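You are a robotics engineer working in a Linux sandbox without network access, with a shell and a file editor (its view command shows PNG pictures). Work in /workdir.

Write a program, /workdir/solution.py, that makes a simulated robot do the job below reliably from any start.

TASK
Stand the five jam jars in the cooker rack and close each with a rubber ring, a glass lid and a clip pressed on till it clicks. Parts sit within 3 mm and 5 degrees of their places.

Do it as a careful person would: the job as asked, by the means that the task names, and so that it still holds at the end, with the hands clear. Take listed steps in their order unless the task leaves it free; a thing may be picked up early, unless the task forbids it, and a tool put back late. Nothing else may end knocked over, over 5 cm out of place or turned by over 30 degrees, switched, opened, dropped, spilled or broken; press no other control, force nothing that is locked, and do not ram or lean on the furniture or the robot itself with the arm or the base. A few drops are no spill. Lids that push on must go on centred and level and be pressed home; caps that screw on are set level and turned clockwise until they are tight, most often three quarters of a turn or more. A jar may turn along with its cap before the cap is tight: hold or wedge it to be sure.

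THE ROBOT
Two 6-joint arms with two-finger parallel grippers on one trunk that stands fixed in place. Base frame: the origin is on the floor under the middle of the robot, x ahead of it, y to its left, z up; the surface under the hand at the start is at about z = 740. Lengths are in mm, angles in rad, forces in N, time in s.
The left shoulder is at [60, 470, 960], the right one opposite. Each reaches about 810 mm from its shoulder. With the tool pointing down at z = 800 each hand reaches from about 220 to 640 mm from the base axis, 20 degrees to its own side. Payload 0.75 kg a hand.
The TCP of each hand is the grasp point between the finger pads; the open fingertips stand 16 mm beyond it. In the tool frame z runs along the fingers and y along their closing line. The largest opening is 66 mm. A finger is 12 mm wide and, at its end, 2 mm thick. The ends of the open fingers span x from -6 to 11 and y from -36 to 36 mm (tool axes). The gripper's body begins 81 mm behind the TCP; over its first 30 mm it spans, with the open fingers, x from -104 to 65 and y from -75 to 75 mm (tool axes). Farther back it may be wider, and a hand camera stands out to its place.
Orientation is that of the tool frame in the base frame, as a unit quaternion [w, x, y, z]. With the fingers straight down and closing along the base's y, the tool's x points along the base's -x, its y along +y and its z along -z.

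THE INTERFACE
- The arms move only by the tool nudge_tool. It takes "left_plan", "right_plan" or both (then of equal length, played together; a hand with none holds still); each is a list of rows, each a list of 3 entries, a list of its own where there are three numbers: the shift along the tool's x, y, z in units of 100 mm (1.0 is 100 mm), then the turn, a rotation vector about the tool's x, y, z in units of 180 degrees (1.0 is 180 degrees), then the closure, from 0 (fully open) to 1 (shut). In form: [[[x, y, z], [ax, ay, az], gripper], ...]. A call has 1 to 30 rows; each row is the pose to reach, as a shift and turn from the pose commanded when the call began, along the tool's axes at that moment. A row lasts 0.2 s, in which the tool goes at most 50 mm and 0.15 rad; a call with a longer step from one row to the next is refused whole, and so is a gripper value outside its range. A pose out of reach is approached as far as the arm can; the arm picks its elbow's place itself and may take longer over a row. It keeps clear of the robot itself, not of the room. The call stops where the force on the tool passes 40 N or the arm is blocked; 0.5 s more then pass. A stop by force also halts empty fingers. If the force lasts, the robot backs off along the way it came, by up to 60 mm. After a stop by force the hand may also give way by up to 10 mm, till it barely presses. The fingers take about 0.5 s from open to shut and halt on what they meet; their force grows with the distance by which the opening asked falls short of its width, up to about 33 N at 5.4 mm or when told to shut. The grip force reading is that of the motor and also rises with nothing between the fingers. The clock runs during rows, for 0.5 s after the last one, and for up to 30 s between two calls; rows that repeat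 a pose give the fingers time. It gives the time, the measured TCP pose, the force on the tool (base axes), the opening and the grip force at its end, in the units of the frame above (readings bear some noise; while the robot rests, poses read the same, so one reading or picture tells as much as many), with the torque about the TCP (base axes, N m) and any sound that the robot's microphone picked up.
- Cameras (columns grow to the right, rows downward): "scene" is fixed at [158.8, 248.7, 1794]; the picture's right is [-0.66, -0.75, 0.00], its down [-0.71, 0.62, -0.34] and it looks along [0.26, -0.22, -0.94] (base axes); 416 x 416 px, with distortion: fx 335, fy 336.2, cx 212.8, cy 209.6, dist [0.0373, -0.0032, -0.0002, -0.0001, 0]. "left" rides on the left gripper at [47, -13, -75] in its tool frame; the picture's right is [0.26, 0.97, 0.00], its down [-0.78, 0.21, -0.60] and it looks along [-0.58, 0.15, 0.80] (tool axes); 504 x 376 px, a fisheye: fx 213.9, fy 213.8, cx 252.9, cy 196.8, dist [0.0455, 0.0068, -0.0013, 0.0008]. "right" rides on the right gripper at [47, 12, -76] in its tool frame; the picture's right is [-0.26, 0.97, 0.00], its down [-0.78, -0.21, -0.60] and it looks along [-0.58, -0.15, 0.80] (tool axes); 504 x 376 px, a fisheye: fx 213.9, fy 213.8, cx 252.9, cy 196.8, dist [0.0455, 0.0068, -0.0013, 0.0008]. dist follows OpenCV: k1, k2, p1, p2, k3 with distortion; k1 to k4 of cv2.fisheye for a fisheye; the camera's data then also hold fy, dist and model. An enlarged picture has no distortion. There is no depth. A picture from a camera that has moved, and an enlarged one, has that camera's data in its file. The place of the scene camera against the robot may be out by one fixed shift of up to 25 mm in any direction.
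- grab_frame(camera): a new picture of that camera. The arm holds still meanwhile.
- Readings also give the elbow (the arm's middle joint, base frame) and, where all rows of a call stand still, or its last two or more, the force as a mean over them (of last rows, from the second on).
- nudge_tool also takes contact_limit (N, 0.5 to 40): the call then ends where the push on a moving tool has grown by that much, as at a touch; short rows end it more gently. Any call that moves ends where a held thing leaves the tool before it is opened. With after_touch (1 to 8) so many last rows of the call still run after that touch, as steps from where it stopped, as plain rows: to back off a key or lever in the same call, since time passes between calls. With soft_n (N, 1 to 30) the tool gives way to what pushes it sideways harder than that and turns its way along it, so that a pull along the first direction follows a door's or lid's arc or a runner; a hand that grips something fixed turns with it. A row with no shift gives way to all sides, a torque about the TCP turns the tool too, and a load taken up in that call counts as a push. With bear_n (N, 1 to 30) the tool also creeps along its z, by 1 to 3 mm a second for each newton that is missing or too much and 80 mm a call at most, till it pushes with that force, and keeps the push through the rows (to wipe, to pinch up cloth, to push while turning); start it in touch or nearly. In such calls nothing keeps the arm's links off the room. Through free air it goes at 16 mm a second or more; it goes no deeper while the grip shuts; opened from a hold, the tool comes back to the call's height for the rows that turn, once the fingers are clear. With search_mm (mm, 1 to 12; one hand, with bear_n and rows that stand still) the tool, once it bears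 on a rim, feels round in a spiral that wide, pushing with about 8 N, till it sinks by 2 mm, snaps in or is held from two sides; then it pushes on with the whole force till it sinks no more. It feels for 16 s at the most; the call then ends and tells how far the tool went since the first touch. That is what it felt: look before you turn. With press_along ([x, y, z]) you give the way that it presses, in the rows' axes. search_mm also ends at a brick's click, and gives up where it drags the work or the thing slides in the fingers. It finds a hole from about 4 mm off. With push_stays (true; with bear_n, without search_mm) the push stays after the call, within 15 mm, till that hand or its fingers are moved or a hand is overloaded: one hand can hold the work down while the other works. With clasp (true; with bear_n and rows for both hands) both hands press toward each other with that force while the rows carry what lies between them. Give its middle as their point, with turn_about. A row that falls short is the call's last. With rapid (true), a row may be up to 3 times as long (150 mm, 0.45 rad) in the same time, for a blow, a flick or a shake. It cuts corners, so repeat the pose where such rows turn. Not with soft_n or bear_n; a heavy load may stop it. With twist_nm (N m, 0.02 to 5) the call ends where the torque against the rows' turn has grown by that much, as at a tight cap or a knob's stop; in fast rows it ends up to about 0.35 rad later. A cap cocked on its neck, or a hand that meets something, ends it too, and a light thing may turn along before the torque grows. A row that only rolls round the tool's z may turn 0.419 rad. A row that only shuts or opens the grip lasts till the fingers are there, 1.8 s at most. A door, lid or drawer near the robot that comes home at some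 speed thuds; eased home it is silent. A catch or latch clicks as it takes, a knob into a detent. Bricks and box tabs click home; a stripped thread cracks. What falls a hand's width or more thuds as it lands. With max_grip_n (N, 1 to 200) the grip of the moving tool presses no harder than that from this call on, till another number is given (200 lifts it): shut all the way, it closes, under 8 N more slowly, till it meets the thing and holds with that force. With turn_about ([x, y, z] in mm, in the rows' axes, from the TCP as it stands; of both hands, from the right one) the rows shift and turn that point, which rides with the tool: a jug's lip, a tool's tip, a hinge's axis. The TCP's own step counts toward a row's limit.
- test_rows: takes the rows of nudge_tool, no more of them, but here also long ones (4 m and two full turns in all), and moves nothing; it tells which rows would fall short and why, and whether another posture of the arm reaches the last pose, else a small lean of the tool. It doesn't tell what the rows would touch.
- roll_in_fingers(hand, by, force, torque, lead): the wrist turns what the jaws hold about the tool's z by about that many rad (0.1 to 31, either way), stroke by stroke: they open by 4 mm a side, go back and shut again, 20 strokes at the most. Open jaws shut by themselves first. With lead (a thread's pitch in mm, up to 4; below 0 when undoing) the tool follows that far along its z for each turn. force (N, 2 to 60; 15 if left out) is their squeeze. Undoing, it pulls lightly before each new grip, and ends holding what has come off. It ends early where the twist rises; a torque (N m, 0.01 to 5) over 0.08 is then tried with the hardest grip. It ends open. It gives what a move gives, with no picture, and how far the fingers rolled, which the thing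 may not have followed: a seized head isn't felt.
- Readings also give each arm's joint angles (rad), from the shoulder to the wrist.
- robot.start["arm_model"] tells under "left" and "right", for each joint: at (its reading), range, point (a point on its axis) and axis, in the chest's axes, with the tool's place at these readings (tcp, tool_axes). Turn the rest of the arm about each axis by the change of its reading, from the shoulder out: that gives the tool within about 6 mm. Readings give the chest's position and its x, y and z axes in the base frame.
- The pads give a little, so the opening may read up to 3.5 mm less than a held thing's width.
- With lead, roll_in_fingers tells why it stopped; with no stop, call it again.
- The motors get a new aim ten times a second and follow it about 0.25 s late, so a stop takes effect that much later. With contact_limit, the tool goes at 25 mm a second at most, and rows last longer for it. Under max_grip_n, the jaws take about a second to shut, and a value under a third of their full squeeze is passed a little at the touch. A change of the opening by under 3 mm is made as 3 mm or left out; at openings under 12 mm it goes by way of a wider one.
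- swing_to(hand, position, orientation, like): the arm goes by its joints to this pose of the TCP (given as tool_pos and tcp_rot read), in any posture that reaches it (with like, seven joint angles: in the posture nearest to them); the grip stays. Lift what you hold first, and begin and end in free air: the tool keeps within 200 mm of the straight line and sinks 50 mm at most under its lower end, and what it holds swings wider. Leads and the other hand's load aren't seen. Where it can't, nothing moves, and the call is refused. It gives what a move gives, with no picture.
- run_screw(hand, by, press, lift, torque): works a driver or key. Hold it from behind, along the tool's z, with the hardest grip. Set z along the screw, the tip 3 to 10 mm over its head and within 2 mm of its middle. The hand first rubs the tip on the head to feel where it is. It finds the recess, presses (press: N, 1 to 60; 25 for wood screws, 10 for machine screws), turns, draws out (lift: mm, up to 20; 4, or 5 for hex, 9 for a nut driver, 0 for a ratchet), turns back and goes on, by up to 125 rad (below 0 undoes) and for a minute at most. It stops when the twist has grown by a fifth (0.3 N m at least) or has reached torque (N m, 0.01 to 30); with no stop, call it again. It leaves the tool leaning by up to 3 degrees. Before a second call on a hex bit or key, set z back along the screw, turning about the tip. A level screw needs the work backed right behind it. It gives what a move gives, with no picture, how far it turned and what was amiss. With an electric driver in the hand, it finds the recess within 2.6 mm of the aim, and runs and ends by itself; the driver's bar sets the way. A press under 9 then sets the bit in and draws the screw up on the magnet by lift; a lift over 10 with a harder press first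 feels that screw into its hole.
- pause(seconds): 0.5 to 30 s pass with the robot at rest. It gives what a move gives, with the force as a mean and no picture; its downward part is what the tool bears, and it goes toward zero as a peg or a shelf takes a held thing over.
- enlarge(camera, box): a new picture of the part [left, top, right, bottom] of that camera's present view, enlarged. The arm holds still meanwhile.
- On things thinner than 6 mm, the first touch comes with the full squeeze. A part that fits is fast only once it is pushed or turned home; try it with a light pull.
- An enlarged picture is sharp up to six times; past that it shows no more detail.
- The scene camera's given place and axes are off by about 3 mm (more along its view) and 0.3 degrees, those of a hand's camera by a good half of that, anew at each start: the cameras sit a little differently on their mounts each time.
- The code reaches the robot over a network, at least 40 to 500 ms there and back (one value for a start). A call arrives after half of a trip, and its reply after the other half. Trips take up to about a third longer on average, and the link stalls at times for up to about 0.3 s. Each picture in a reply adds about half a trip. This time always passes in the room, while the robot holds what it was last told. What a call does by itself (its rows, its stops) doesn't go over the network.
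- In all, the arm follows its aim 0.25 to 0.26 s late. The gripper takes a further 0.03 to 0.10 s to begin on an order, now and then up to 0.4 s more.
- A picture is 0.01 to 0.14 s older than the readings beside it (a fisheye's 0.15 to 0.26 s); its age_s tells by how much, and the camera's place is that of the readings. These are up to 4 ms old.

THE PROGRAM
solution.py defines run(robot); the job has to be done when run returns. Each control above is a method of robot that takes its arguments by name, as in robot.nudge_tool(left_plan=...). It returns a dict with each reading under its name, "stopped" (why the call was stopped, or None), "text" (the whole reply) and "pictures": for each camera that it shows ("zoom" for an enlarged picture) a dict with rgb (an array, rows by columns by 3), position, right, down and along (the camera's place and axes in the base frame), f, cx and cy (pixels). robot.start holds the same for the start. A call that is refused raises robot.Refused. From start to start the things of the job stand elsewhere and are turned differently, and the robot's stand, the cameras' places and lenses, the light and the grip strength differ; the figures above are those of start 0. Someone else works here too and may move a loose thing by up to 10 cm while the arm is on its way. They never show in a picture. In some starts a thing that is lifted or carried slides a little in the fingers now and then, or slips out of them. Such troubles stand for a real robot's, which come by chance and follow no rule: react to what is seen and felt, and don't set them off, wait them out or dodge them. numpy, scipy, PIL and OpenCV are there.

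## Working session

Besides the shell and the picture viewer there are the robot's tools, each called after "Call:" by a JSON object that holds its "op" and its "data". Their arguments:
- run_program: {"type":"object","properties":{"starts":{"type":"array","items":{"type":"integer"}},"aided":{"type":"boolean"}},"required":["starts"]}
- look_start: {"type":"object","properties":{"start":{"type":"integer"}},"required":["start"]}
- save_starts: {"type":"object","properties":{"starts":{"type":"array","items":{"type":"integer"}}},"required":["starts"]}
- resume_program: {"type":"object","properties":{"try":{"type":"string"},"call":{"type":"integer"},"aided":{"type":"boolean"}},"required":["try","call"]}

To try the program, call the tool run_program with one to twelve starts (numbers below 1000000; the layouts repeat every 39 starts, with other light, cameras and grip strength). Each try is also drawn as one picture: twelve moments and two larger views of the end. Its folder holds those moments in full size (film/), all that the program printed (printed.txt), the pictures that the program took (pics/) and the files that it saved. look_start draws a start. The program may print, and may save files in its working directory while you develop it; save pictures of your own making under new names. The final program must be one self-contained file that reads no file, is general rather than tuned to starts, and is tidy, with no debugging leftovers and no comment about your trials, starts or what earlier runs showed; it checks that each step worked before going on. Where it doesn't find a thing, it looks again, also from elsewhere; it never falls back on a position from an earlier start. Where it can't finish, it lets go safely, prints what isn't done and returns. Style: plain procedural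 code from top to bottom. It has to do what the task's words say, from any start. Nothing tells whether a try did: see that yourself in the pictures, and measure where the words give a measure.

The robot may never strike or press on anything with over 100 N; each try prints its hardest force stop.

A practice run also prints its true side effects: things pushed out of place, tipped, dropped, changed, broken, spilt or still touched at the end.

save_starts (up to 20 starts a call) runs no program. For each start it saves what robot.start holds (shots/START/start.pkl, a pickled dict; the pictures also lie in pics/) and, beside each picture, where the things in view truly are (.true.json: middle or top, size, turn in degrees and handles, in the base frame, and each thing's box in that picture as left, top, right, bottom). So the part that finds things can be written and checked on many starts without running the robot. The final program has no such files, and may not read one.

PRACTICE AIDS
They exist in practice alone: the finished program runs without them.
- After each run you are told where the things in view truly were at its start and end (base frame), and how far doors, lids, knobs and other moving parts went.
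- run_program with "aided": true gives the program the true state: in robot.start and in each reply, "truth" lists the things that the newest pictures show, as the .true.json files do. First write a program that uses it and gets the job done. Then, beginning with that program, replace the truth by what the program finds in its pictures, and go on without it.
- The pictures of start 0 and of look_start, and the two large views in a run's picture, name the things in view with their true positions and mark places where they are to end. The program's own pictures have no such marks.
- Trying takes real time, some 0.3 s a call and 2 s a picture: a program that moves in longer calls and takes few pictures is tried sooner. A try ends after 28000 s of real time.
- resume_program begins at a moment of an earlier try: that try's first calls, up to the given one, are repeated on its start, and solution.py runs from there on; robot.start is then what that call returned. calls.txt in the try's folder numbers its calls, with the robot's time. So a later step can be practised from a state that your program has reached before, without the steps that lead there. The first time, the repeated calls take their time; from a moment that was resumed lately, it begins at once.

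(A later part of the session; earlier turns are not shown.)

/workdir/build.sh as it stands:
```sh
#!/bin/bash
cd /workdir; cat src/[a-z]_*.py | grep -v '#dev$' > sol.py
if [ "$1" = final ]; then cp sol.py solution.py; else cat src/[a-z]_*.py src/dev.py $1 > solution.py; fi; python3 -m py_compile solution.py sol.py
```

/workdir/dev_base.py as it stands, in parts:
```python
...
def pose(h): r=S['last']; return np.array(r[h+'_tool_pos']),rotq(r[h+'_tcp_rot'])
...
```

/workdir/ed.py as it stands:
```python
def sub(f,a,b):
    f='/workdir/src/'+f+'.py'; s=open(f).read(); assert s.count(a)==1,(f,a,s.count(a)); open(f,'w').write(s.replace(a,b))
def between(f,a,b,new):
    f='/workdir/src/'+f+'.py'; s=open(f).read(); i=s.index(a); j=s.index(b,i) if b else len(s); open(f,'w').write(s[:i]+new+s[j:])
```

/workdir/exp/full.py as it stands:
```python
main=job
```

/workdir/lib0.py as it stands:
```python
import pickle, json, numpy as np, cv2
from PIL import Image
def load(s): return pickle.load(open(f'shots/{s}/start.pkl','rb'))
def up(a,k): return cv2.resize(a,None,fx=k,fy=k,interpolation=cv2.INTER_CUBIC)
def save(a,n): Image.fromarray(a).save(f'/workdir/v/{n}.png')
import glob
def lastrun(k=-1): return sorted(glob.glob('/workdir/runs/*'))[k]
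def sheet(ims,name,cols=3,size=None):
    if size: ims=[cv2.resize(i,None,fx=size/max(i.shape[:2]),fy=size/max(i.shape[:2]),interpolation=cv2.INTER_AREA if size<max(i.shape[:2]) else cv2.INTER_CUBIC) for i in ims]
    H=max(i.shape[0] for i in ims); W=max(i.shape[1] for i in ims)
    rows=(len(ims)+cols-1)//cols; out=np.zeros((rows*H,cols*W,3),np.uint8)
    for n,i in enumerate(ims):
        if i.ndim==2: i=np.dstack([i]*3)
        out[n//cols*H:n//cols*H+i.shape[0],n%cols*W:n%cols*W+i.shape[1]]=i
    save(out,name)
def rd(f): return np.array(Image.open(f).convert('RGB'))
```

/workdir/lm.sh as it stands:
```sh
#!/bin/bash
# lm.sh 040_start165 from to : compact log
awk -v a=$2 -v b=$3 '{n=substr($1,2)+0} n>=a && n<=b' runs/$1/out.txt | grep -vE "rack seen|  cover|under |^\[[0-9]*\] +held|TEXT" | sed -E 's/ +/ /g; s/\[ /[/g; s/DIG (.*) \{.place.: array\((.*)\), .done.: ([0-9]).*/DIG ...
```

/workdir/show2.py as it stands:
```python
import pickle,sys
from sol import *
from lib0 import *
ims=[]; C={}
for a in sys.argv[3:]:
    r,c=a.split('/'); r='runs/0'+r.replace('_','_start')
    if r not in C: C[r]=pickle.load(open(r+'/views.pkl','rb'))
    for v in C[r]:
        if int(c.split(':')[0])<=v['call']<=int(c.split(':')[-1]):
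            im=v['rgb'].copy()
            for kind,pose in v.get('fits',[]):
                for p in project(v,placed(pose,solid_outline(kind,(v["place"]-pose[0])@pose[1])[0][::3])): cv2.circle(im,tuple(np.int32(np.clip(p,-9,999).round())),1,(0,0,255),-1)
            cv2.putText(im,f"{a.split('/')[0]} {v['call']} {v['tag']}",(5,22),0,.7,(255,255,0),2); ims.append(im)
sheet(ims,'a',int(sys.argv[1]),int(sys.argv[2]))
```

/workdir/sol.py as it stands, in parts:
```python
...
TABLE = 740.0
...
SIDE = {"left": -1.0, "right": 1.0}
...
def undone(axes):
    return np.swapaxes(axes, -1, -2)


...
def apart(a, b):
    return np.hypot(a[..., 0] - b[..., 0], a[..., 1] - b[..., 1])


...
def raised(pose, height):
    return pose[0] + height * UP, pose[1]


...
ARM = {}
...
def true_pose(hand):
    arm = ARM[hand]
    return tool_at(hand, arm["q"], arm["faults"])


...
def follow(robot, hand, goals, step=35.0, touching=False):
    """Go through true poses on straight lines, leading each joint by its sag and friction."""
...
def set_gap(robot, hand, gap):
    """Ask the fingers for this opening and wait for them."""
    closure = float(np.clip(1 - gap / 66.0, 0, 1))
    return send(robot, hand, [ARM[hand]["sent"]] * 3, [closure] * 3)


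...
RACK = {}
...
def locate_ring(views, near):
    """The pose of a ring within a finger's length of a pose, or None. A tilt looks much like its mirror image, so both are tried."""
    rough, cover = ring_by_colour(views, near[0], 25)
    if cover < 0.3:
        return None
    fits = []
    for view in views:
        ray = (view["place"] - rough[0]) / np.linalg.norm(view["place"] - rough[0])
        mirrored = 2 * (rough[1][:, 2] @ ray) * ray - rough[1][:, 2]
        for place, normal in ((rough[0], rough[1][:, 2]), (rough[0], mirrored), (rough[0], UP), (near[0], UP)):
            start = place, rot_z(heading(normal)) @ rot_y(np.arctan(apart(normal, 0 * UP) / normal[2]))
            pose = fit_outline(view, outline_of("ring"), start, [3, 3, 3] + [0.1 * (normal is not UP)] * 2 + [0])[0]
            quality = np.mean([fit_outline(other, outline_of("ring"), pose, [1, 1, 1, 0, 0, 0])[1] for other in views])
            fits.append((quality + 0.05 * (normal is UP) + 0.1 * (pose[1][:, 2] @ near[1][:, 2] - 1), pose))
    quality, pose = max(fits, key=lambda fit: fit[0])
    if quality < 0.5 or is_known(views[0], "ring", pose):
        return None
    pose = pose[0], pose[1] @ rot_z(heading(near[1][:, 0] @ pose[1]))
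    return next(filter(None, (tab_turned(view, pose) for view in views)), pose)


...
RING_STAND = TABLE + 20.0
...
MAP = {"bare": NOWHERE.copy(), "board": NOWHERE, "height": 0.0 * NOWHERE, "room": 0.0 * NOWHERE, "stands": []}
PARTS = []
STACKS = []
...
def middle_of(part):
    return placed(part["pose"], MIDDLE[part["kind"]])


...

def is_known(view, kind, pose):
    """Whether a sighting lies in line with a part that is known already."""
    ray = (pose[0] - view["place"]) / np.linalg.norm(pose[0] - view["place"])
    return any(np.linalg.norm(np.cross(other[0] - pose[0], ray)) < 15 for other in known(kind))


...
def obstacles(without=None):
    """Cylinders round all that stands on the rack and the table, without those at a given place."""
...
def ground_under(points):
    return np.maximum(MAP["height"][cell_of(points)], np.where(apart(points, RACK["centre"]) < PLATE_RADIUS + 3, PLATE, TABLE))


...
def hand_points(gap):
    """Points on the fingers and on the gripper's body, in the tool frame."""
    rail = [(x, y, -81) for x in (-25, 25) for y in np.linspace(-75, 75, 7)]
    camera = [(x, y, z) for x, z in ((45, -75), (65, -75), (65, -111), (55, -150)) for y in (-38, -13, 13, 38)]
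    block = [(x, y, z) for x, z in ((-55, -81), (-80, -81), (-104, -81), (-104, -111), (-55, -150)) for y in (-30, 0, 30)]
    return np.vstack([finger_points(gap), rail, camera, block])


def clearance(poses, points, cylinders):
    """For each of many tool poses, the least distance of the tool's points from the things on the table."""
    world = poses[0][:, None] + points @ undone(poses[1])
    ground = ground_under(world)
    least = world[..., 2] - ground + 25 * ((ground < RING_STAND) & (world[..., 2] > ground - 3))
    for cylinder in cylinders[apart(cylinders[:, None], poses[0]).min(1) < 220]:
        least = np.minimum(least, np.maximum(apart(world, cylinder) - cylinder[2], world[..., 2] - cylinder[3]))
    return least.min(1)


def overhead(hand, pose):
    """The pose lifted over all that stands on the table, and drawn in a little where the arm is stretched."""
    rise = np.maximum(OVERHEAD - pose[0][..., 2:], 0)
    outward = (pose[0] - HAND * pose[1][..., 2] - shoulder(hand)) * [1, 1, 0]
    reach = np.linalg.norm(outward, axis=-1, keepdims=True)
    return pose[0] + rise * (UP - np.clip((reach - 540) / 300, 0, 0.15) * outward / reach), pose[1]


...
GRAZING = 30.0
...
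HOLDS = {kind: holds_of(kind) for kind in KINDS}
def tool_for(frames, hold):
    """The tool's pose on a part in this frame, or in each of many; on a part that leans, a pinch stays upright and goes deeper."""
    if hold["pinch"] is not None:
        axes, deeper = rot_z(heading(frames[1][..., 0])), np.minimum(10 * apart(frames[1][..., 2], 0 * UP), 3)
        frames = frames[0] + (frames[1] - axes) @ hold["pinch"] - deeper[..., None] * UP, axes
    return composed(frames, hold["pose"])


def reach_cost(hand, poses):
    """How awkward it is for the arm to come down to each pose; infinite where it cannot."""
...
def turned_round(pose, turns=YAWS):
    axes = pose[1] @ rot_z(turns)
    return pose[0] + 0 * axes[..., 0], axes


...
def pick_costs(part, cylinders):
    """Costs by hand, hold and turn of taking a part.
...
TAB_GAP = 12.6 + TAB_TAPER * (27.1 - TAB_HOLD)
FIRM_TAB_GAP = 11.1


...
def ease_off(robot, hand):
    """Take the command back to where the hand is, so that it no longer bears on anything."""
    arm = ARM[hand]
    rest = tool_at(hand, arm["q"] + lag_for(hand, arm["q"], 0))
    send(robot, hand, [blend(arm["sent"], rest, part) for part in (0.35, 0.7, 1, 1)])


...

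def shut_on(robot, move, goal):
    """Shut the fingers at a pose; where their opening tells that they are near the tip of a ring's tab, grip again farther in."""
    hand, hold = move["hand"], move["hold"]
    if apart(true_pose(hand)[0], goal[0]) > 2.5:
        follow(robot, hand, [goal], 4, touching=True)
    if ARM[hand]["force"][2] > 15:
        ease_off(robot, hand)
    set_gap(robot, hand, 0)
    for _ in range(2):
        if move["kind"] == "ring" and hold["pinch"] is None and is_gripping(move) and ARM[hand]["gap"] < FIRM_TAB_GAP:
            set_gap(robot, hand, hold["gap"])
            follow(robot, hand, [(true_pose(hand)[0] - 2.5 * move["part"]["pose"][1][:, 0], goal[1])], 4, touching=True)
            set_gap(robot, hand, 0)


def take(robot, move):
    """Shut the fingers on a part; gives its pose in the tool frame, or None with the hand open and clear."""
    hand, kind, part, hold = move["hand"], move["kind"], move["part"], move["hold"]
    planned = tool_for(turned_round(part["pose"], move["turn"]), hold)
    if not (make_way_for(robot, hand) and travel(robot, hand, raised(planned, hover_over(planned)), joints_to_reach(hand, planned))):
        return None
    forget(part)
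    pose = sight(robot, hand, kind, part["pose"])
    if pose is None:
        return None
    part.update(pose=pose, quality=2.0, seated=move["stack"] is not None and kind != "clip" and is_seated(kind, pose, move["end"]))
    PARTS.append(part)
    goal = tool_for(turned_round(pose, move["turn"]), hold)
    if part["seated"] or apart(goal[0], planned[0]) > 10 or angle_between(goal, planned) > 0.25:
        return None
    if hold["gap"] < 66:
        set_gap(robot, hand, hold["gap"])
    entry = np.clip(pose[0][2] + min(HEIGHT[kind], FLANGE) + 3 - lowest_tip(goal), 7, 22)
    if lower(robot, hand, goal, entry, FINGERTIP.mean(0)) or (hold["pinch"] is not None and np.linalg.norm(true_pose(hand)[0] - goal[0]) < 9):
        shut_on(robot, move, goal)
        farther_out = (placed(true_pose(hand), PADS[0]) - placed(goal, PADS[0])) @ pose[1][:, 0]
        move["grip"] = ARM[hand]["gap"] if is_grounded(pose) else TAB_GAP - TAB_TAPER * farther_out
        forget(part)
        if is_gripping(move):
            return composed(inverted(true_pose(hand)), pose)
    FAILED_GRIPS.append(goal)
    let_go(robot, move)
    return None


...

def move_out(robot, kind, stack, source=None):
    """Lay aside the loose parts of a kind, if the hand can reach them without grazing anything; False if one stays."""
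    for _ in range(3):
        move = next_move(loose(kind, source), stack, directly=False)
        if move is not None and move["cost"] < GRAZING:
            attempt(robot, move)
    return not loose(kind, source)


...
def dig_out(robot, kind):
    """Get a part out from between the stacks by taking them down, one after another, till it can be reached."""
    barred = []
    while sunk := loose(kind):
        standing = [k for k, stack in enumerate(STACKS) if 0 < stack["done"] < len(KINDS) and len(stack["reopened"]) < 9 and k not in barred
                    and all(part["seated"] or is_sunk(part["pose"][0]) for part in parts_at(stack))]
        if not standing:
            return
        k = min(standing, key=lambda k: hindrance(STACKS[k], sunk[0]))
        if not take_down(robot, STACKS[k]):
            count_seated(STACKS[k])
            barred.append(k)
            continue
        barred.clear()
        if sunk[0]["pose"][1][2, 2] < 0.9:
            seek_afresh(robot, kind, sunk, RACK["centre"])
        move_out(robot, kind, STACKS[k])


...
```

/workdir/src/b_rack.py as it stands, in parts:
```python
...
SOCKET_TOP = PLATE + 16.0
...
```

View /workdir/v/a.png

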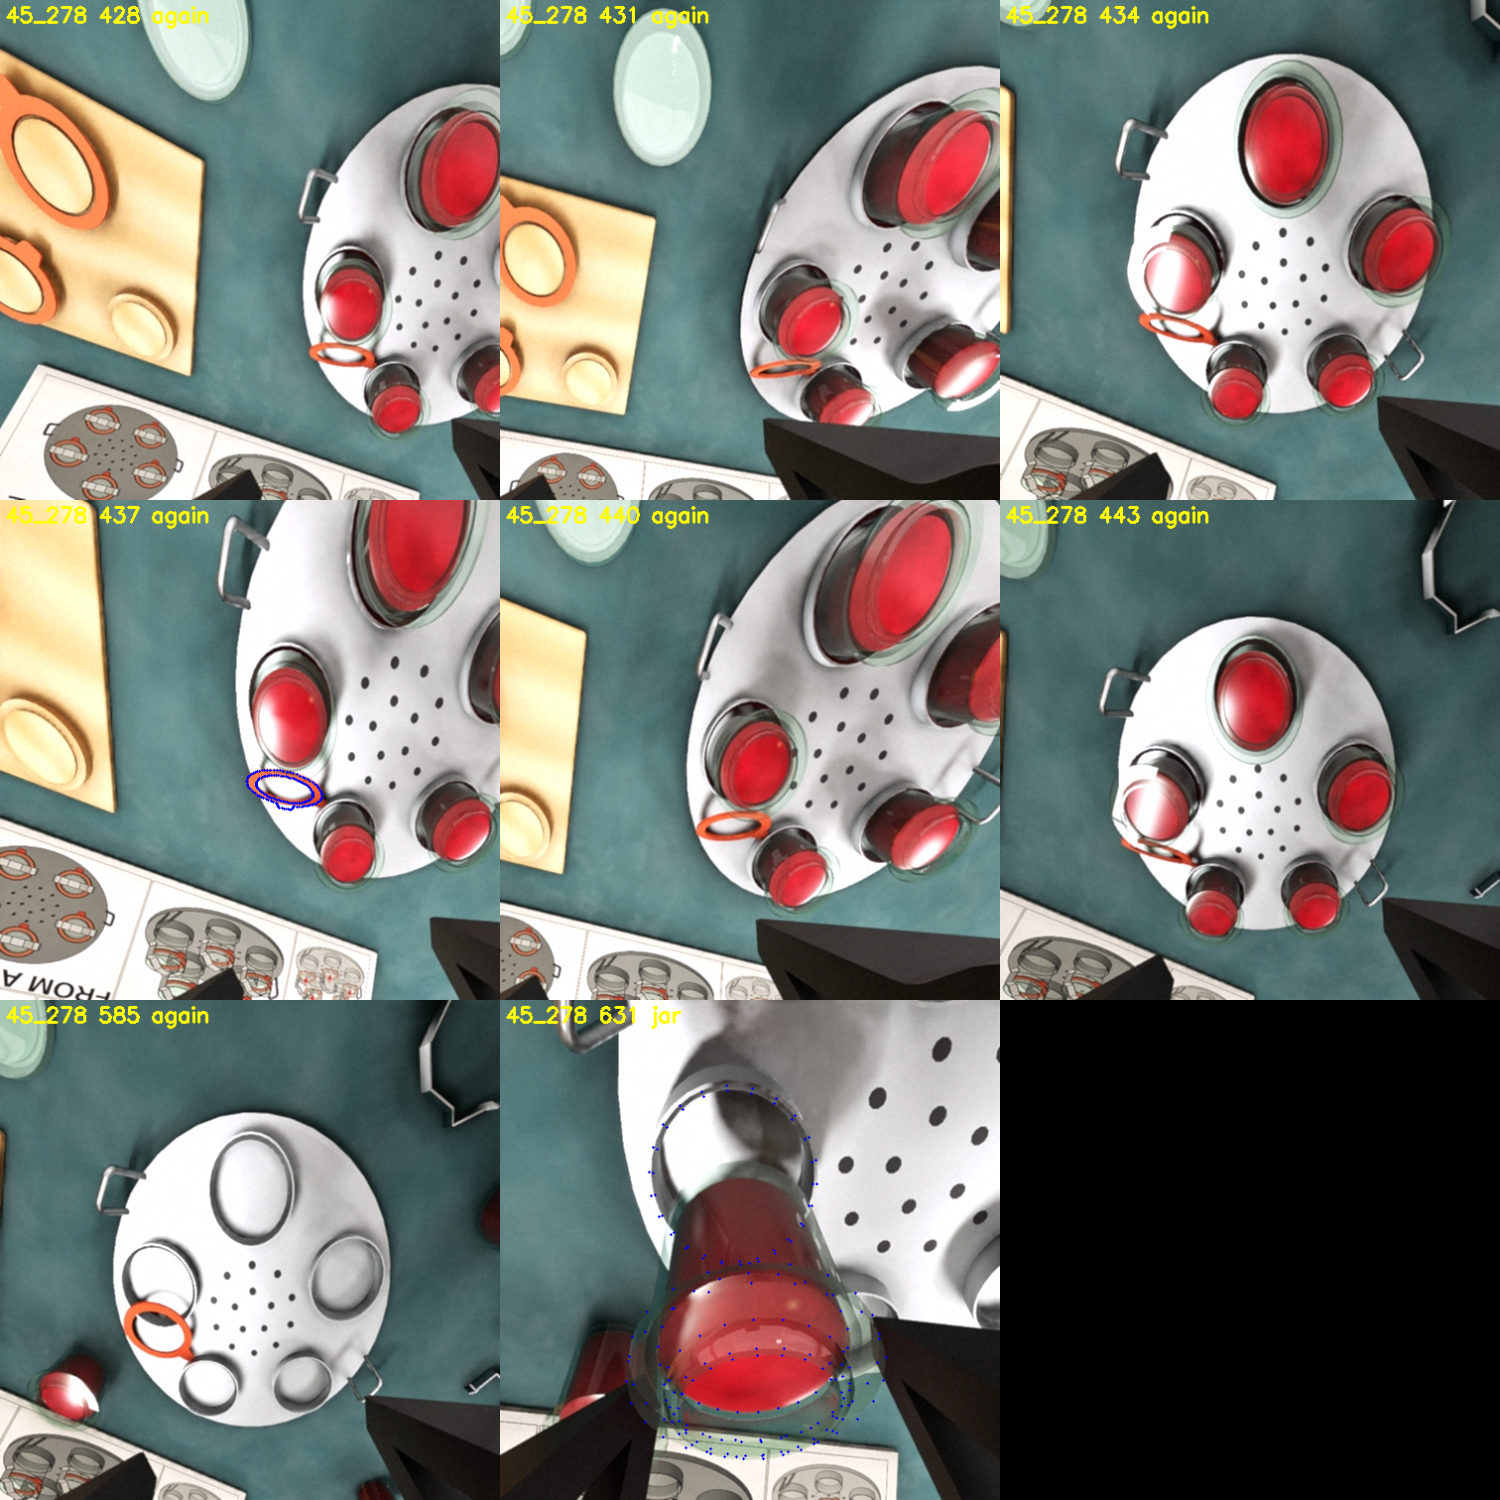

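```bash
cd /workdir && ./lm.sh 045_start285 690 1180 160 | grep -vE "stray 0.[0-2]" | head -90; python3 show2.py 3 500 45_285/776:783 45_285/806:812 45_285/1020:1028 45_285/1044:1050
```

```text
[695] grip ring 5.0 miss [0.8 -1.4 2.5] F [-3. 3.3 2.8] 5.0
[698] STOP stopped (left hand): the held thing left the tool; the commanded pose is now the measured one
[698] PUT FAILED 0.0
[706] stray 0.97 [562.6 475.2 740.2]
[712] sight ring 1.02 [-0.1 0.3 -0. ] deg [0. 0. 0.]
[715] MOVE jar right 20 66 0.12 [369.5 21.7 739.8] -> [480.7 -27.7 748. ] seat
[721] sight jar 0.83 [0.1 0.1 0.2] deg [0. 0. 15.]
[727] grip jar 54.6 miss [-0.2 0.1 0.5] F [0.2 -0.8 3.1] 54.6
[733] HELD WIDE jar 0.78 [-0. -0.4 -6.8] deg [-0.4 -0.2 0.2]
[739] down True miss [0.6 1.1 1.7] F [0.6 0.6 2.4] 54.6
[742] sight jar 0.85 [1.1 0.9 -0.3] deg [0. 0. -30.]
[742] MOVE jar left 20 66 0.16 [590.6 256.6 740. ] -> [485.6 61.9 748. ] seat
[749] sight jar 0.82 [-0.1 -0.1 -0.2] deg [0. 0. 0.]
[756] grip jar 54.8 miss [-0.2 0.9 -1.2] F [0.8 -0.3 4.5] 54.8
[771] down True miss [0.8 -1. 1.7] F [0.5 -0.5 1.4] 54.8
[774] sight jar 0.84 [1. -1.2 0.2] deg [0. 0. -15.]
[774] MOVE ring left 43 32 5.01 [574. 80.8 808.7] -> [620.5 6. 808. ] seat
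[779] sight ring 1.04 [-0.4 -0.2 -0.2] deg [0. 0. 0.]
[786] grip ring 0.0 miss [1.8 2.2 -3.1] F [1.2 -0.3 0.8] 11.95
[786] NOT GRIPPED [1.8 2.2 -3.1] F [1.2 -0.3 0.8]
[793] stray 0.97 [572.5 77.8 812.2]
[799] sight ring 1.02 [2.2 -2.3 -5.6] deg [0. 0. 0.]
[802] MOVE ring right 43 32 6.76 [644. -288.8 760. ] -> [620.5 6. 808. ] seat
[808] sight ring 1.05 [0.3 0.3 0.1] deg [0. 0. 0.]
[815] grip ring 0.0 miss [1. 3.1 1.5] F [-0.7 -0.1 1.9] 12.55
[815] NOT GRIPPED [1. 3.1 1.5] F [-0.7 -0.1 1.9]
[822] stray 0.95 [659.4 -308.4 762.7]
[828] sight ring 1.02 [1. 0.1 -3.1] deg [0. 0. 0.]
[833] BOARD MOVED
[898] missing [0, 0, 0, 0] {'centre': array([544.2, 12.5, 748. ]), 'yaw': np.float64(-1.6406094968746698)}
[898] MOVE ring right 43 32 8.85 [659.8 -308.1 760. ] -> [620.5 6. 808. ] seat
[902] sight ring 1.05 [0.9 0.3 -0.2] deg [0. 0. 0.]
[909] grip ring 12.4 miss [-0. 0. -0.7] F [0.9 0.8 1.8] 12.89
[921] down True miss [-0.9 -0.4 1.5] F [0.4 -0. 2. ] 12.4
[925] sight ring 1.04 [-0.8 -0.7 0.3] deg [0. 0. 0.]
[925] MOVE ring right 20 32 0.97 [657.2 -393.9 760. ] -> [487.4 60.2 808. ] seat
[930] sight ring 1.04 [0.4 -0. -0.1] deg [0. 0. 0.]
[936] grip ring 12.4 miss [0.3 0.7 0.1] F [-2.8 -0.3 2.3] 13.0
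[947] down True miss [1. 1.2 3.1] F [0.4 -0.6 2.4] 12.4
[951] sight ring 1.02 [0.4 0.6 0.7] deg [0. 0. 0.]
[951] MOVE ring right 32 32 2.42 [640.3 -183.3 760. ] -> [562.6 -60.5 808. ] seat
[956] sight ring 0.98 [9.3 0.1 -7. ] deg [-25.5 -9.3 0. ]
[962] MOVE ring left 32 32 9.12 [562.5 475.5 740.1] -> [481.5 -26.4 808. ] seat
[966] sight ring 1.02 [0.4 -0.1 0.1] deg [0. 0. 0.]
[972] grip ring 12.2 miss [-0.3 -0.2 0.9] F [-4.7 0.4 3. ] 12.2
[985] down True miss [0.4 0.1 2.2] F [0.4 -0.7 1.6] 12.0
[989] sight ring 1.02 [0.2 -0.2 0.3] deg [0. 0. 0.]
[989] MOVE ring right 20 32 1.68 [481.9 -26.7 808.3] -> [562.6 -60.5 808. ] seat
[996] sight ring 1.04 [0.2 -0.3 -0.3] deg [0. 0. 0.]
[1002] grip ring 12.2 miss [0.3 -0.9 -0.3] F [-0.2 -0.4 3. ] 12.52
[1014] down True miss [-0.3 -0. 1.6] F [0.9 0.1 3.3] 12.2
[1018] sight ring 1.04 [-0.2 -0.2 0.4] deg [0. 0. 0.]
[1018] MOVE ring right 32 17 8.48 [649.6 -183.2 753. ] -> [470. -140. 746.] relay
[1023] sight ring 0.97 [-0.4 -0.6 -0.4] deg [-25.6 -9.2 0. ]
[1031] grip ring 0.0 miss [2.4 2.1 4.3] F [-0.2 -0.4 1.7] 0.0
[1031] NOT GRIPPED [2.4 2.1 4.3] F [-0.2 -0.4 1.7]
[1038] stray 0.94 [650.5 -175.5 743.2]
[1044] sight ring 1.02 [0.4 -0.3 -0.3] deg [0. 0. 0.]
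[1049] NO MOVE ring [array([574.7, 75.5, 806.5]), array([650.9, -175.8, 742.9])]
[1052] stray 0.97 [573.4 77.5 810.6]
[1058] sight ring 1.02 [0.9 -0.2 -2.9] deg [0. 0. 0.]
[1063] stray 0.94 [650.3 -175.5 743.5]
[1069] sight ring 1.02 [1.4 1.5 -3.7] deg [0. 0. 0.]
[1074] NO MOVE ring [array([574.3, 77.3, 807.7]), array([651.7, -174. , 739.8])]
[1077] stray 0.97 [573.2 77.4 810.3]
[1083] sight ring 1.02 [1. -1.7 -3. ] deg [0. 0. 0.]
[1088] stray 0.94 [649.5 -175.8 745.9]
[1094] sight ring 1.02 [1.5 0.2 -2.8] deg [0. 0. 0.]
[1099] NO MOVE ring [array([574.1, 75.7, 807.3])]
[1102] stray 0.97 [573.3 77.1 810.2]
[1108] sight ring 1.02 [0.8 -1.4 -2.9] deg [0. 0. 0.]
[1111] NO MOVE ring [array([574.2, 75.7, 807.3])]
[1114] stray 0.97 [572.9 77.7 811.2]
[1120] sight ring 1.02 [1.4 -2.3 -5. ] deg [0. 0. 0.]
[1123] NO MOVE ring [array([651. , -175.7, 743.1]), array([574.3, 75.4, 806.2])]
[1128] stray 0.94 [649.8 -175.9 744.2]
[1134] sight ring 1.02 [1.3 0.4 -1.6] deg [0. 0. 0.]
[1139] stray 0.97 [573.5 77.3 809.8]
[1145] sight ring 1.02 [0.7 -1.9 -2.9] deg [0. 0. 0.]
[1148] NO MOVE ring [array([651. , -175.4, 742.6]), array([574.2, 75.5, 806.9])]
[1153] stray 0.94 [650.7 -175.6 742.4]
[1159] sight ring 1.02 [0.3 -0. 0.3] deg [0. 0. 0.]
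[1164] stray 0.97 [573.1 77.7 811.2]
[1170] sight ring 1.02 [1.1 -0.5 -3.2] deg [0. 0. 0.]
[1175] kept end
[1175] real 1977.5 cpu 230.33
[1175] DONE [2, 1, 2, 1, 2]
```

View /workdir/v/a.png

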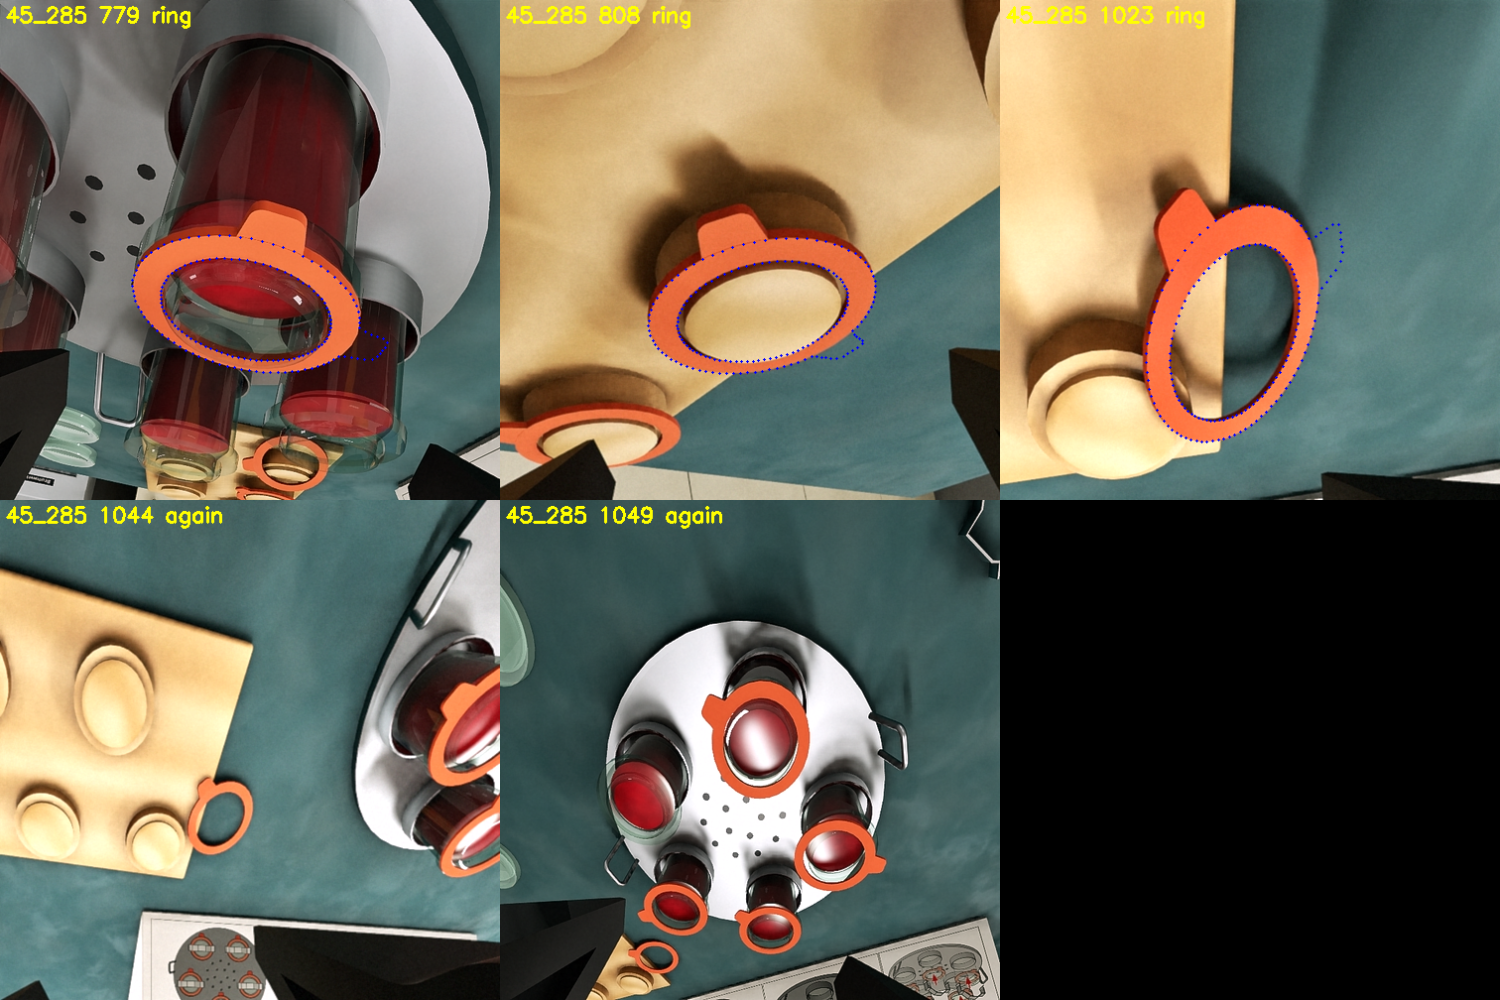

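```bash
cd /workdir && cat t14.py | head -30; cat > t80.py <<'E'
import pickle,sys,glob
from sol import *
import sol
np.set_printoptions(precision=1,suppress=True,linewidth=200)
def load(run):
    a,r,p,st,m,n=pickle.load(open(glob.glob(f'runs/{run}/end_*.pkl')[0],'rb')); ARM.update(a); RACK.update(r); PARTS[:]=p; STACKS[:]=st; MAP.update(m)
if __name__=='__main__':
  load(sys.argv[1])
  print(np.array(MAP['stands']))
  for part in PARTS:
    if part['kind']!=sys.argv[2]: continue
    print(part['pose'][0],part['pose'][1][:,0].round(2),part['pose'][1][:,2].round(2),part['seated'])
    holds=HOLDS[part['kind']]; pose=part['pose']; cyl=obstacles(middle_of(part))
    frames=turned_round(raised(pose, np.clip(ground_under(pose[0]) - pose[0][2], 0, 5)))
    pc=pick_costs(part,cyl)
    for k,h in enumerate(holds):
        ps=tool_for(frames,h); room=clearance(ps,hand_points(h['gap']),cyl)-2; rc=np.min([reach_cost(x,ps) for x in SIDE],0)+h['cost']
        ok=np.isfinite(rc)
        print(k,h['gap'],round(np.degrees(np.arcsin(-h['pose'][1][2,0]))),'reachable',ok.sum(),'best room',room[ok].max() if ok.any() else None,'pick',pc[:,k].min())
E
OMP_NUM_THREADS=1 timeout 200 python3 t80.py 045_start285 ring
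```

```text
import pickle,sys,glob
from sol import *
from lib0 import *
from t12 import plan_picture
def state(d,k=0):
    a,r,p,st,m,n=pickle.load(open(sorted(glob.glob(d+'/state_*.pkl')+glob.glob(d+'/end_*.pkl'),key=lambda f:int(f.split('_')[-1][:-4]))[k],'rb')); ARM.update(a); RACK.update(r); PARTS[:]=p; STACKS[:]=st; MAP.update(m); [s.update(reopened=s.get("reopened") if isinstance(s.get("reopened"),list) else []) for s in STACKS]; MAP["stands"]=m.get("stands") or [q["pose"][0] for q in p if q["pose"][0][2]>750 and q["pose"][0][2]<770]; [(q.setdefault('misfits',0),q.setdefault('seated',False)) for q in PARTS]; return n
if __name__=='__main__':
  ims=[]
  for d in sys.argv[1:]:
    d='runs/'+d; state(d); ims.append(plan_picture([v for v in pickle.load(open(d+'/views.pkl','rb')) if v['tag']=='survey']))
    print(d,[(p['kind'],p['pose'][0].round(),round(p['quality'],2)) for p in PARTS if p['quality']<.75])
  sheet(ims,'a',2)
def balanced_views(d):
    V=pickle.load(open(d+'/views.pkl','rb'))
    for h in SIDE:
        if 'balance' in ARM[h]: continue
        cal=[seen_from(v,h,s) for v in V if v['hand']==h and v['tag']=='' for q,s in ARM[h]['located'] if np.allclose(q,v['q'])]
        g=white_balance(cal)
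        for v in V:
            if v['hand']==h: v['rgb']=np.uint8(np.minimum(v['rgb']*g,255))
    return V
[[ 640.3 -183.3  760. ]
 [ 657.2 -393.9  760. ]
 [ 659.8 -308.1  760. ]]
[ 651.1 -175.6  742.7] [-0.8 -0.7  0. ] [0. 0. 1.] False
0 32 8 reachable 0 best room None pick inf
1 32 20 reachable 1 best room -15.565844038418845 pick inf
2 32 32 reachable 1 best room -17.325935554998182 pick inf
3 32 43 reachable 1 best room -17.325935554998182 pick inf
4 32 53 reachable 0 best room None pick inf
5 32 0 reachable 0 best room None pick inf
6 32 8 reachable 0 best room None pick inf
7 32 20 reachable 0 best room None pick inf
8 32 32 reachable 0 best room None pick inf
9 17 8 reachable 0 best room None pick inf
10 17 20 reachable 0 best room None pick inf
11 17 32 reachable 4 best room -14.785261518200855 pick inf
12 17 43 reachable 5 best room -16.368089167643234 pick inf
13 17 53 reachable 3 best room -16.902232631630348 pick inf
14 17 48 reachable 4 best room -16.82704589731607 pick inf
15 17 60 reachable 3 best room -16.96114363915842 pick inf
16 17 67 reachable 5 best room -20.741767837269776 pick inf
17 17 8 reachable 0 best room None pick inf
18 17 20 reachable 0 best room None pick inf
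19 17 32 reachable 5 best room -14.785261518200855 pick inf
20 17 43 reachable 6 best room -12.962818572964242 pick inf
21 17 53 reachable 5 best room -15.835099444799027 pick inf
22 17 48 reachable 5 best room -14.669820366296243 pick inf
23 17 60 reachable 5 best room -15.868714158469025 pick inf
24 17 67 reachable 5 best room -22.150192970737375 pick inf
[574.2  77.2 808. ] [0.6 0.8 0. ] [0. 0. 1.] False
0 32 8 reachable 0 best room None pick inf
1 32 20 reachable 0 best room None pick inf
2 32 32 reachable 0 best room None pick inf
3 32 43 reachable 0 best room None pick inf
4 32 53 reachable 0 best room None pick inf
5 32 0 reachable 0 best room None pick inf
6 32 8 reachable 0 best room None pick inf
7 32 20 reachable 0 best room None pick inf
8 32 32 reachable 0 best room None pick inf
9 17 8 reachable 0 best room None pick inf
10 17 20 reachable 6 best room 28.642786688876967 pick inf
11 17 32 reachable 8 best room 25.031865000948372 pick inf
12 17 43 reachable 9 best room 23.22053548533531 pick inf
13 17 53 reachable 10 best room 24.47954417370265 pick inf
14 17 48 reachable 9 best room 24.17465094540914 pick inf
15 17 60 reachable 9 best room 24.577382115395096 pick inf
16 17 67 reachable 11 best room 24.618980988575004 pick inf
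17 17 8 reachable 0 best room None pick inf
18 17 20 reachable 2 best room 21.0348132708466 pick inf
19 17 32 reachable 3 best room 39.76258609391651 pick inf
20 17 43 reachable 4 best room 39.60312150800837 pick inf
21 17 53 reachable 7 best room 33.155399701748735 pick inf
22 17 48 reachable 5 best room 37.68966473755802 pick inf
23 17 60 reachable 6 best room 32.60994214025027 pick inf
24 17 67 reachable 5 best room 29.397871278879393 pick inf
```

```bash
cd /workdir && cp -r src src_old8 && cat > e90.py <<'E'
from ed import *
between('f_job','def shut_on(robot, move, goal):','def take(robot, move):','''def shut_on(robot, hand, goal):
    """Shut the fingers at a pose, without bearing on what is under them."""
    if apart(true_pose(hand)[0], goal[0]) > 2.5:
        follow(robot, hand, [goal], 4, touching=True)
    if ARM[hand]["force"][2] > 15:
        ease_off(robot, hand)
    set_gap(robot, hand, 0)


''')
sub('f_job','shut_on(robot, move, goal)','shut_on(robot, hand, goal)')
sub('f_job','FIRM_TAB_GAP = 11.1\n','')
sub('d_world','''def is_known(view, kind, pose):
    """Whether a sighting lies in line with a part that is known already."""''','''def is_known(view, kind, pose, within=15):
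    """Whether a sighting lies in line with a part that is known already."""''')
sub('d_world','ray)) < 15 for other','ray)) < within for other')
sub('c_parts','is_known(views[0], "ring", pose):','is_known(views[0], "ring", pose, 7):')
between('d_world','def clearance(poses, points, cylinders):','def overhead(hand, pose):','''def clearance(poses, points, cylinders):
    """For each of many tool poses, the least distance of the tool's points from the things on the table.

    An empty socket is hollow, and an overlap with low things counts for little, as the fingertips just come to rest on them.
    """
    world = poses[0][:, None] + points @ undone(poses[1])
    ground, height = ground_under(world), world[..., 2]
    least = height - ground + 25 * ((ground < RING_STAND) & (height > ground - 3))
    for cylinder in cylinders[apart(cylinders[:, None], poses[0]).min(1) < 220]:
        beside = apart(world, cylinder) - cylinder[2]
        least = np.minimum(least, np.maximum(abs(beside + 2) - 2 if cylinder[3] == SOCKET_TOP else beside, height - cylinder[3]))
    return np.where((least < 0) & (height > TABLE - 3) & (height < RING_STAND + 5), least / 8, least).min(1)


''')
sub('f_job','''def move_out(robot, kind, stack, source=None):
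    """Lay aside the loose parts of a kind, if the hand can reach them without grazing anything; False if one stays."""''','''def move_out(robot, kind, stack, source=None, limit=GRAZING):
    """Lay aside the loose parts of a kind, if that costs less than the limit; False if one stays."""''')
sub('f_job','move["cost"] < GRAZING:\n            attempt','move["cost"] < limit:\n            attempt')
sub('f_job','''        if not standing:
            return
''','''        if not standing:
            move_out(robot, kind, STACKS[0], limit=np.inf)
            return
''')
E
cat ed.py; python3 e90.py && ./build.sh exp/full.py && grep -n "SOCKET_TOP" src/b_rack.py && OMP_NUM_THREADS=1 timeout 200 python3 t80.py 045_start285 ring | grep -v "pick inf"; cat src/b_rack.py
```

```text
def sub(f,a,b):
    f='/workdir/src/'+f+'.py'; s=open(f).read(); assert s.count(a)==1,(f,a,s.count(a)); open(f,'w').write(s.replace(a,b))
def between(f,a,b,new):
    f='/workdir/src/'+f+'.py'; s=open(f).read(); i=s.index(a); j=s.index(b,i) if b else len(s); open(f,'w').write(s[:i]+new+s[j:])
7:SOCKET_TOP = PLATE + 16.0
[[ 640.3 -183.3  760. ]
 [ 657.2 -393.9  760. ]
 [ 659.8 -308.1  760. ]]
[ 651.1 -175.6  742.7] [-0.8 -0.7  0. ] [0. 0. 1.] False
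11 17 32 reachable 4 best room -3.598157689775107 pick 43.69912544766946
12 17 43 reachable 5 best room -3.7960111459554042 pick 44.72024292243373
13 17 53 reachable 3 best room -3.8627790789537935 pick 46.596796249526946
14 17 48 reachable 4 best room -3.8533807371645086 pick 45.73091785457997
15 17 60 reachable 3 best room -3.8701429548948023 pick 47.471906298262915
19 17 32 reachable 5 best room -3.598157689775107 pick 43.622176640300225
20 17 43 reachable 6 best room -3.7125701898708616 pick 44.36668771071037
21 17 53 reachable 5 best room -3.7293874305998784 pick 46.61958257611268
22 17 48 reachable 5 best room -3.72300331040792 pick 45.55151287935418
23 17 60 reachable 5 best room -3.733589269808628 pick 46.37335383190747
[574.2  77.2 808. ] [0.6 0.8 0. ] [0. 0. 1.] False


# ---------------------------------------------------------------- the rack as a landmark

PLATE = TABLE + 8.0
PLATE_RADIUS = 112.85
SOCKET_TOP = PLATE + 16.0
SOCKETS = np.array([76 * flat(np.pi / 2 + k * 2 * np.pi / 5) for k in range(5)])
HOLES = np.vstack([SOCKETS * 16 / 76, SOCKETS * 34 / 76, -SOCKETS * 34 / 76])
HANDLES = np.array([119 * flat(np.radians(angle)) for angle in (-6.5, -173.5)])
RACK = {}


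def on_rack(points):
    return RACK["centre"] + np.asarray(points, float) @ rot_z(RACK["yaw"]).T


def is_sunk(point):
    """Whether a point lies low in the rack, between the jars."""
    return apart(point, RACK["centre"]) < PLATE_RADIUS + 10 and point[2] < PLATE + 50


def match_holes(view, near, within, yaws):
    """Match the rack's holes near a point; gives their model points, where they seem to be, and the rack's yaw."""
    grid = plan_grid(near, within, 0.7)
    plan = cv2.GaussianBlur(np.nan_to_num(sample(view["rgb"].astype(np.float32).min(2), project(view, grid))), (0, 0), 1.5)
    around = np.min([np.roll(plan, np.round(8 * flat(a)[:2]).astype(int), (0, 1)) for a in np.arange(8) * np.pi / 4], 0)
    depth = np.clip(around - plan, 0, None)
    peaks = np.argwhere((depth == cv2.dilate(depth, np.ones((11, 11)))) & (depth > 12))
    peaks = peaks[np.argsort(-depth[tuple(peaks.T)])[:25]]
    if len(peaks) < 7:
        return None
    spots = grid[tuple(peaks.T)]
    best = 0.0, None, None
    for yaw in yaws:
        for size in (0.9, 0.95, 1, 1.05, 1.1):
            pattern = size * HOLES @ rot_z(yaw).T
            tries = pattern[None, None] + (spots[:, None] - pattern[None, :5])[:, :, None]
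            gaps = np.linalg.norm(tries.reshape(-1, 15, 1, 3) - spots, axis=3)
            scores = np.exp(-gaps.min(2) ** 2 / 18).sum(1)
            if scores.max() > best[0]:
                best = scores.max(), gaps[scores.argmax()], yaw
    found = best[1].min(1) < 6
    if found.sum() < 9:
        return None
    return HOLES[found], spots[best[1].argmin(1)[found]], best[2]


def locate_on_rack(view, spread, reaches):
    """Shift the view's camera till the plate's edge and holes fit; also gives how many points of each fit."""
    image = brightness(view)
    points, along, outward = joined([round_outline(RACK["centre"], PLATE_RADIUS, 120)]
                                    + [round_outline(hole, 2.8, 8, -1) for hole in on_rack(HOLES)])
    change, scale = np.zeros(6), np.r_[[spread] * 3, [spread / 200] * 3]
    for reach in reaches:
        pixels, normals = outline_pixels(shifted(view, change), points, along, outward)
        edges, good = find_edges(image, pixels, normals, reach, 12)
        edges[120:], good[120:] = find_edges(image, pixels[120:], normals[120:], min(reach, 4), 12)

        def misses(change):
            return ((project(shifted(view, change), points) - edges) * normals).sum(1)

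        change = least_squares(lambda c: np.r_[misses(c)[good], 0.3 * c / scale], change, loss="cauchy",
                               f_scale=max(0.3, reach / 8), x_scale=scale).x
    fits = good & (abs(misses(change)) < 0.7)
    return shifted(view, change), fits[:120].sum(), fits[120:].sum()


def locate_afresh(view):
    """The true place of a camera that sees the empty rack and may be centimetres off."""
    match = match_holes(view, RACK["centre"], 110, RACK["yaw"] + np.radians([-12, -8, -4, 0, 4, 8, 12]))
    if match is None:
        return None
    change = least_squares(lambda c: np.r_[(project(shifted(view, c), on_rack(match[0])) - project(view, match[1])).ravel(), c[:3] / 8, c[3:] / 0.06],
                           np.zeros(6), loss="soft_l1", x_scale=[1, 1, 1, .01, .01, .01]).x
    view, on_edge, on_holes = locate_on_rack(shifted(view, change), 30, (14, 7, 3, 2))
    return view if on_edge > 55 and on_holes > 70 else None


def pose_looking_at(hand, point, azimuth, lean, distance, high=0.42, roll=0.0):
    """A tool pose whose camera has the point this far away, high above the picture's middle."""
    axes = aim(azimuth, lean) @ rot_z(roll)
    place, camera_axes = ARM[hand]["mount"]
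    ray = axes @ camera_axes @ [0, -np.sin(high), np.cos(high)]
    return point - distance * ray - axes @ place, axes


def vantage(hand, point, distance, swivel=0.0, lean=0.15, high=0.42, roll=0.0):
    """The most upright pose in easy reach from which the hand's camera sees the point, or None."""
    azimuth = heading(point - shoulder(hand)) + swivel
    for lean in np.r_[np.arange(lean, 1.0, 0.09), np.arange(lean, -0.3, -0.09)]:
        pose = pose_looking_at(hand, point, azimuth, lean, distance, high, roll)
        if joint_margin(hand, joints_to_reach(hand, pose)) > 0.05:
            return pose
    return None


def find_rack(robot):
    """Look over the table's middle till the rack's pattern of holes shows."""
    for hand, x, y in (("left", 480, 0), ("right", 480, 0), ("left", 480, 180), ("right", 480, -180), ("left", 360, 0), ("right", 600, 0)):
        spot = np.array([x, y, PLATE])
        swing(robot, hand, joints_to_reach(hand, vantage(hand, spot, 340, lean=0.3)))
        match = match_holes(look(robot, hand, circle(spot, 190)), spot, 200, np.radians(np.arange(-126, -54, 4)))
        if match is not None:
            RACK.update(centre=(match[1] - match[0] @ rot_z(match[2]).T).mean(0), yaw=match[2])
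            return hand
        park(robot, hand)
    return None


def measure_fingers(robot, hand):
    """See where the open fingertips truly are against the camera, and put the TCP there."""
    arm = ARM[hand]
    outlines = [line_outline(np.array([[9, s * 32.85, 16], [-1.35, s * 32.85, 16], [-10.9, s * 35.6, -10]]), 0.8) for s in (-1, 1)]
    view = look(robot, hand, placed(true_pose(hand), joined(outlines)[0]), 20)
    view = dict(seen_from(view, hand, LEVEL), fingers=0 * view["fingers"])
    (shift, _), found = fit_outline(view, joined(outlines), (-arm["faults"][6, :3], np.eye(3)), [3, 3, 4, 0, 0, 0])
    if found > 0.6:
        arm["mount"] = arm["mount"][0] - shift, arm["mount"][1]
        arm["located"] = [(q, (placed(seen, shift), seen[1])) for q, seen in arm["located"]]
        arm["faults"][6, :3] += shift
    return found > 0.6


def white_balance(views):
    """The gains for red, green and blue that make the rack's plate grey."""
    points = np.vstack([circle(RACK["centre"], radius, 60) for radius in (45, 60, 75, 90, 108)])
    colours = np.vstack([sample(np.float32(view["rgb"]), project(view, points)[None])[0] for view in views])
    colours = colours[(colours.max(1) < 245) & (colours.min(1) > 60)]
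    cast = np.median(colours / colours.mean(1, keepdims=True), 0)
    return cast.max() / cast


def calibrate(robot, hand):
    """Look at the rack from many postures, and learn how the arm differs from its readings."""
    arm = ARM[hand]
    for swivel, lean, distance, roll in ((0, 10, 300, 0), (0, 35, 270, 0), (35, 30, 300, 0), (60, 25, 290, 0), (20, 15, 260, 60),
                                         (0, 40, 350, 0), (-35, 30, 300, 0), (-60, 25, 290, 0), (-20, 15, 260, -60), (0, 25, 240, 0)):
        pose = vantage(hand, RACK["centre"], distance, np.radians(swivel), np.radians(lean), roll=np.radians(roll))
        if pose is None or pose[0][2] < TABLE + 125:
            continue
        swing(robot, hand, joints_to_reach(hand, pose))
        view = locate_afresh(look(robot, hand, circle(RACK["centre"], 115), 25 if arm["rough"] else 8))
        if view is not None:
            arm["located"].append((view["q"], tool_of(view, hand)))
            arm["views"].append(view)
            fit_faults(hand)
    return len(arm["located"]) >= 4


def find_handles(views):
    """Turn the rack's frame by fifths till its handles' posts stand out from what is on both sides of them."""
    fifths = np.arange(5) * 2 * np.pi / 5
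    posts = np.array([(114 + 0.3 * z) * flat(heading(handle) + side) + z * UP for handle in HANDLES for side in (-0.1, 0.1) for z in range(8, 28, 3)])
    posts, score = on_rack(posts @ undone(rot_z(fifths))), 0
    for view in views:
        side = 4.5 * np.cross(posts - view["place"], UP) / apart(posts, view["place"])[..., None]
        left, post, right = (sample(log_colours(view), project(view, posts + k * side)) for k in (-1, 0, 1))
        standing_out = np.linalg.norm(post - left, axis=2) + np.linalg.norm(post - right, axis=2) - 2 * np.linalg.norm(left - right, axis=2)
        score += np.clip(np.nan_to_num(standing_out), 0, 0.4).mean(1)
    RACK["yaw"] += fifths[score.argmax()]
```

```bash
cd /workdir && OMP_NUM_THREADS=1 timeout 500 python3 t45.py 0 042_start241 2>&1 | tail -40
```

```text
042_start241 [493.  66.] [4, 4, 4, 4, 4] j1 j1 j0 j0 j3 r4 r0 r3 r2 r1 r1 l1 l3 l1 l1 l0 c2 c1 c~5 c1 c~5 c1 c~4 c1 16
```

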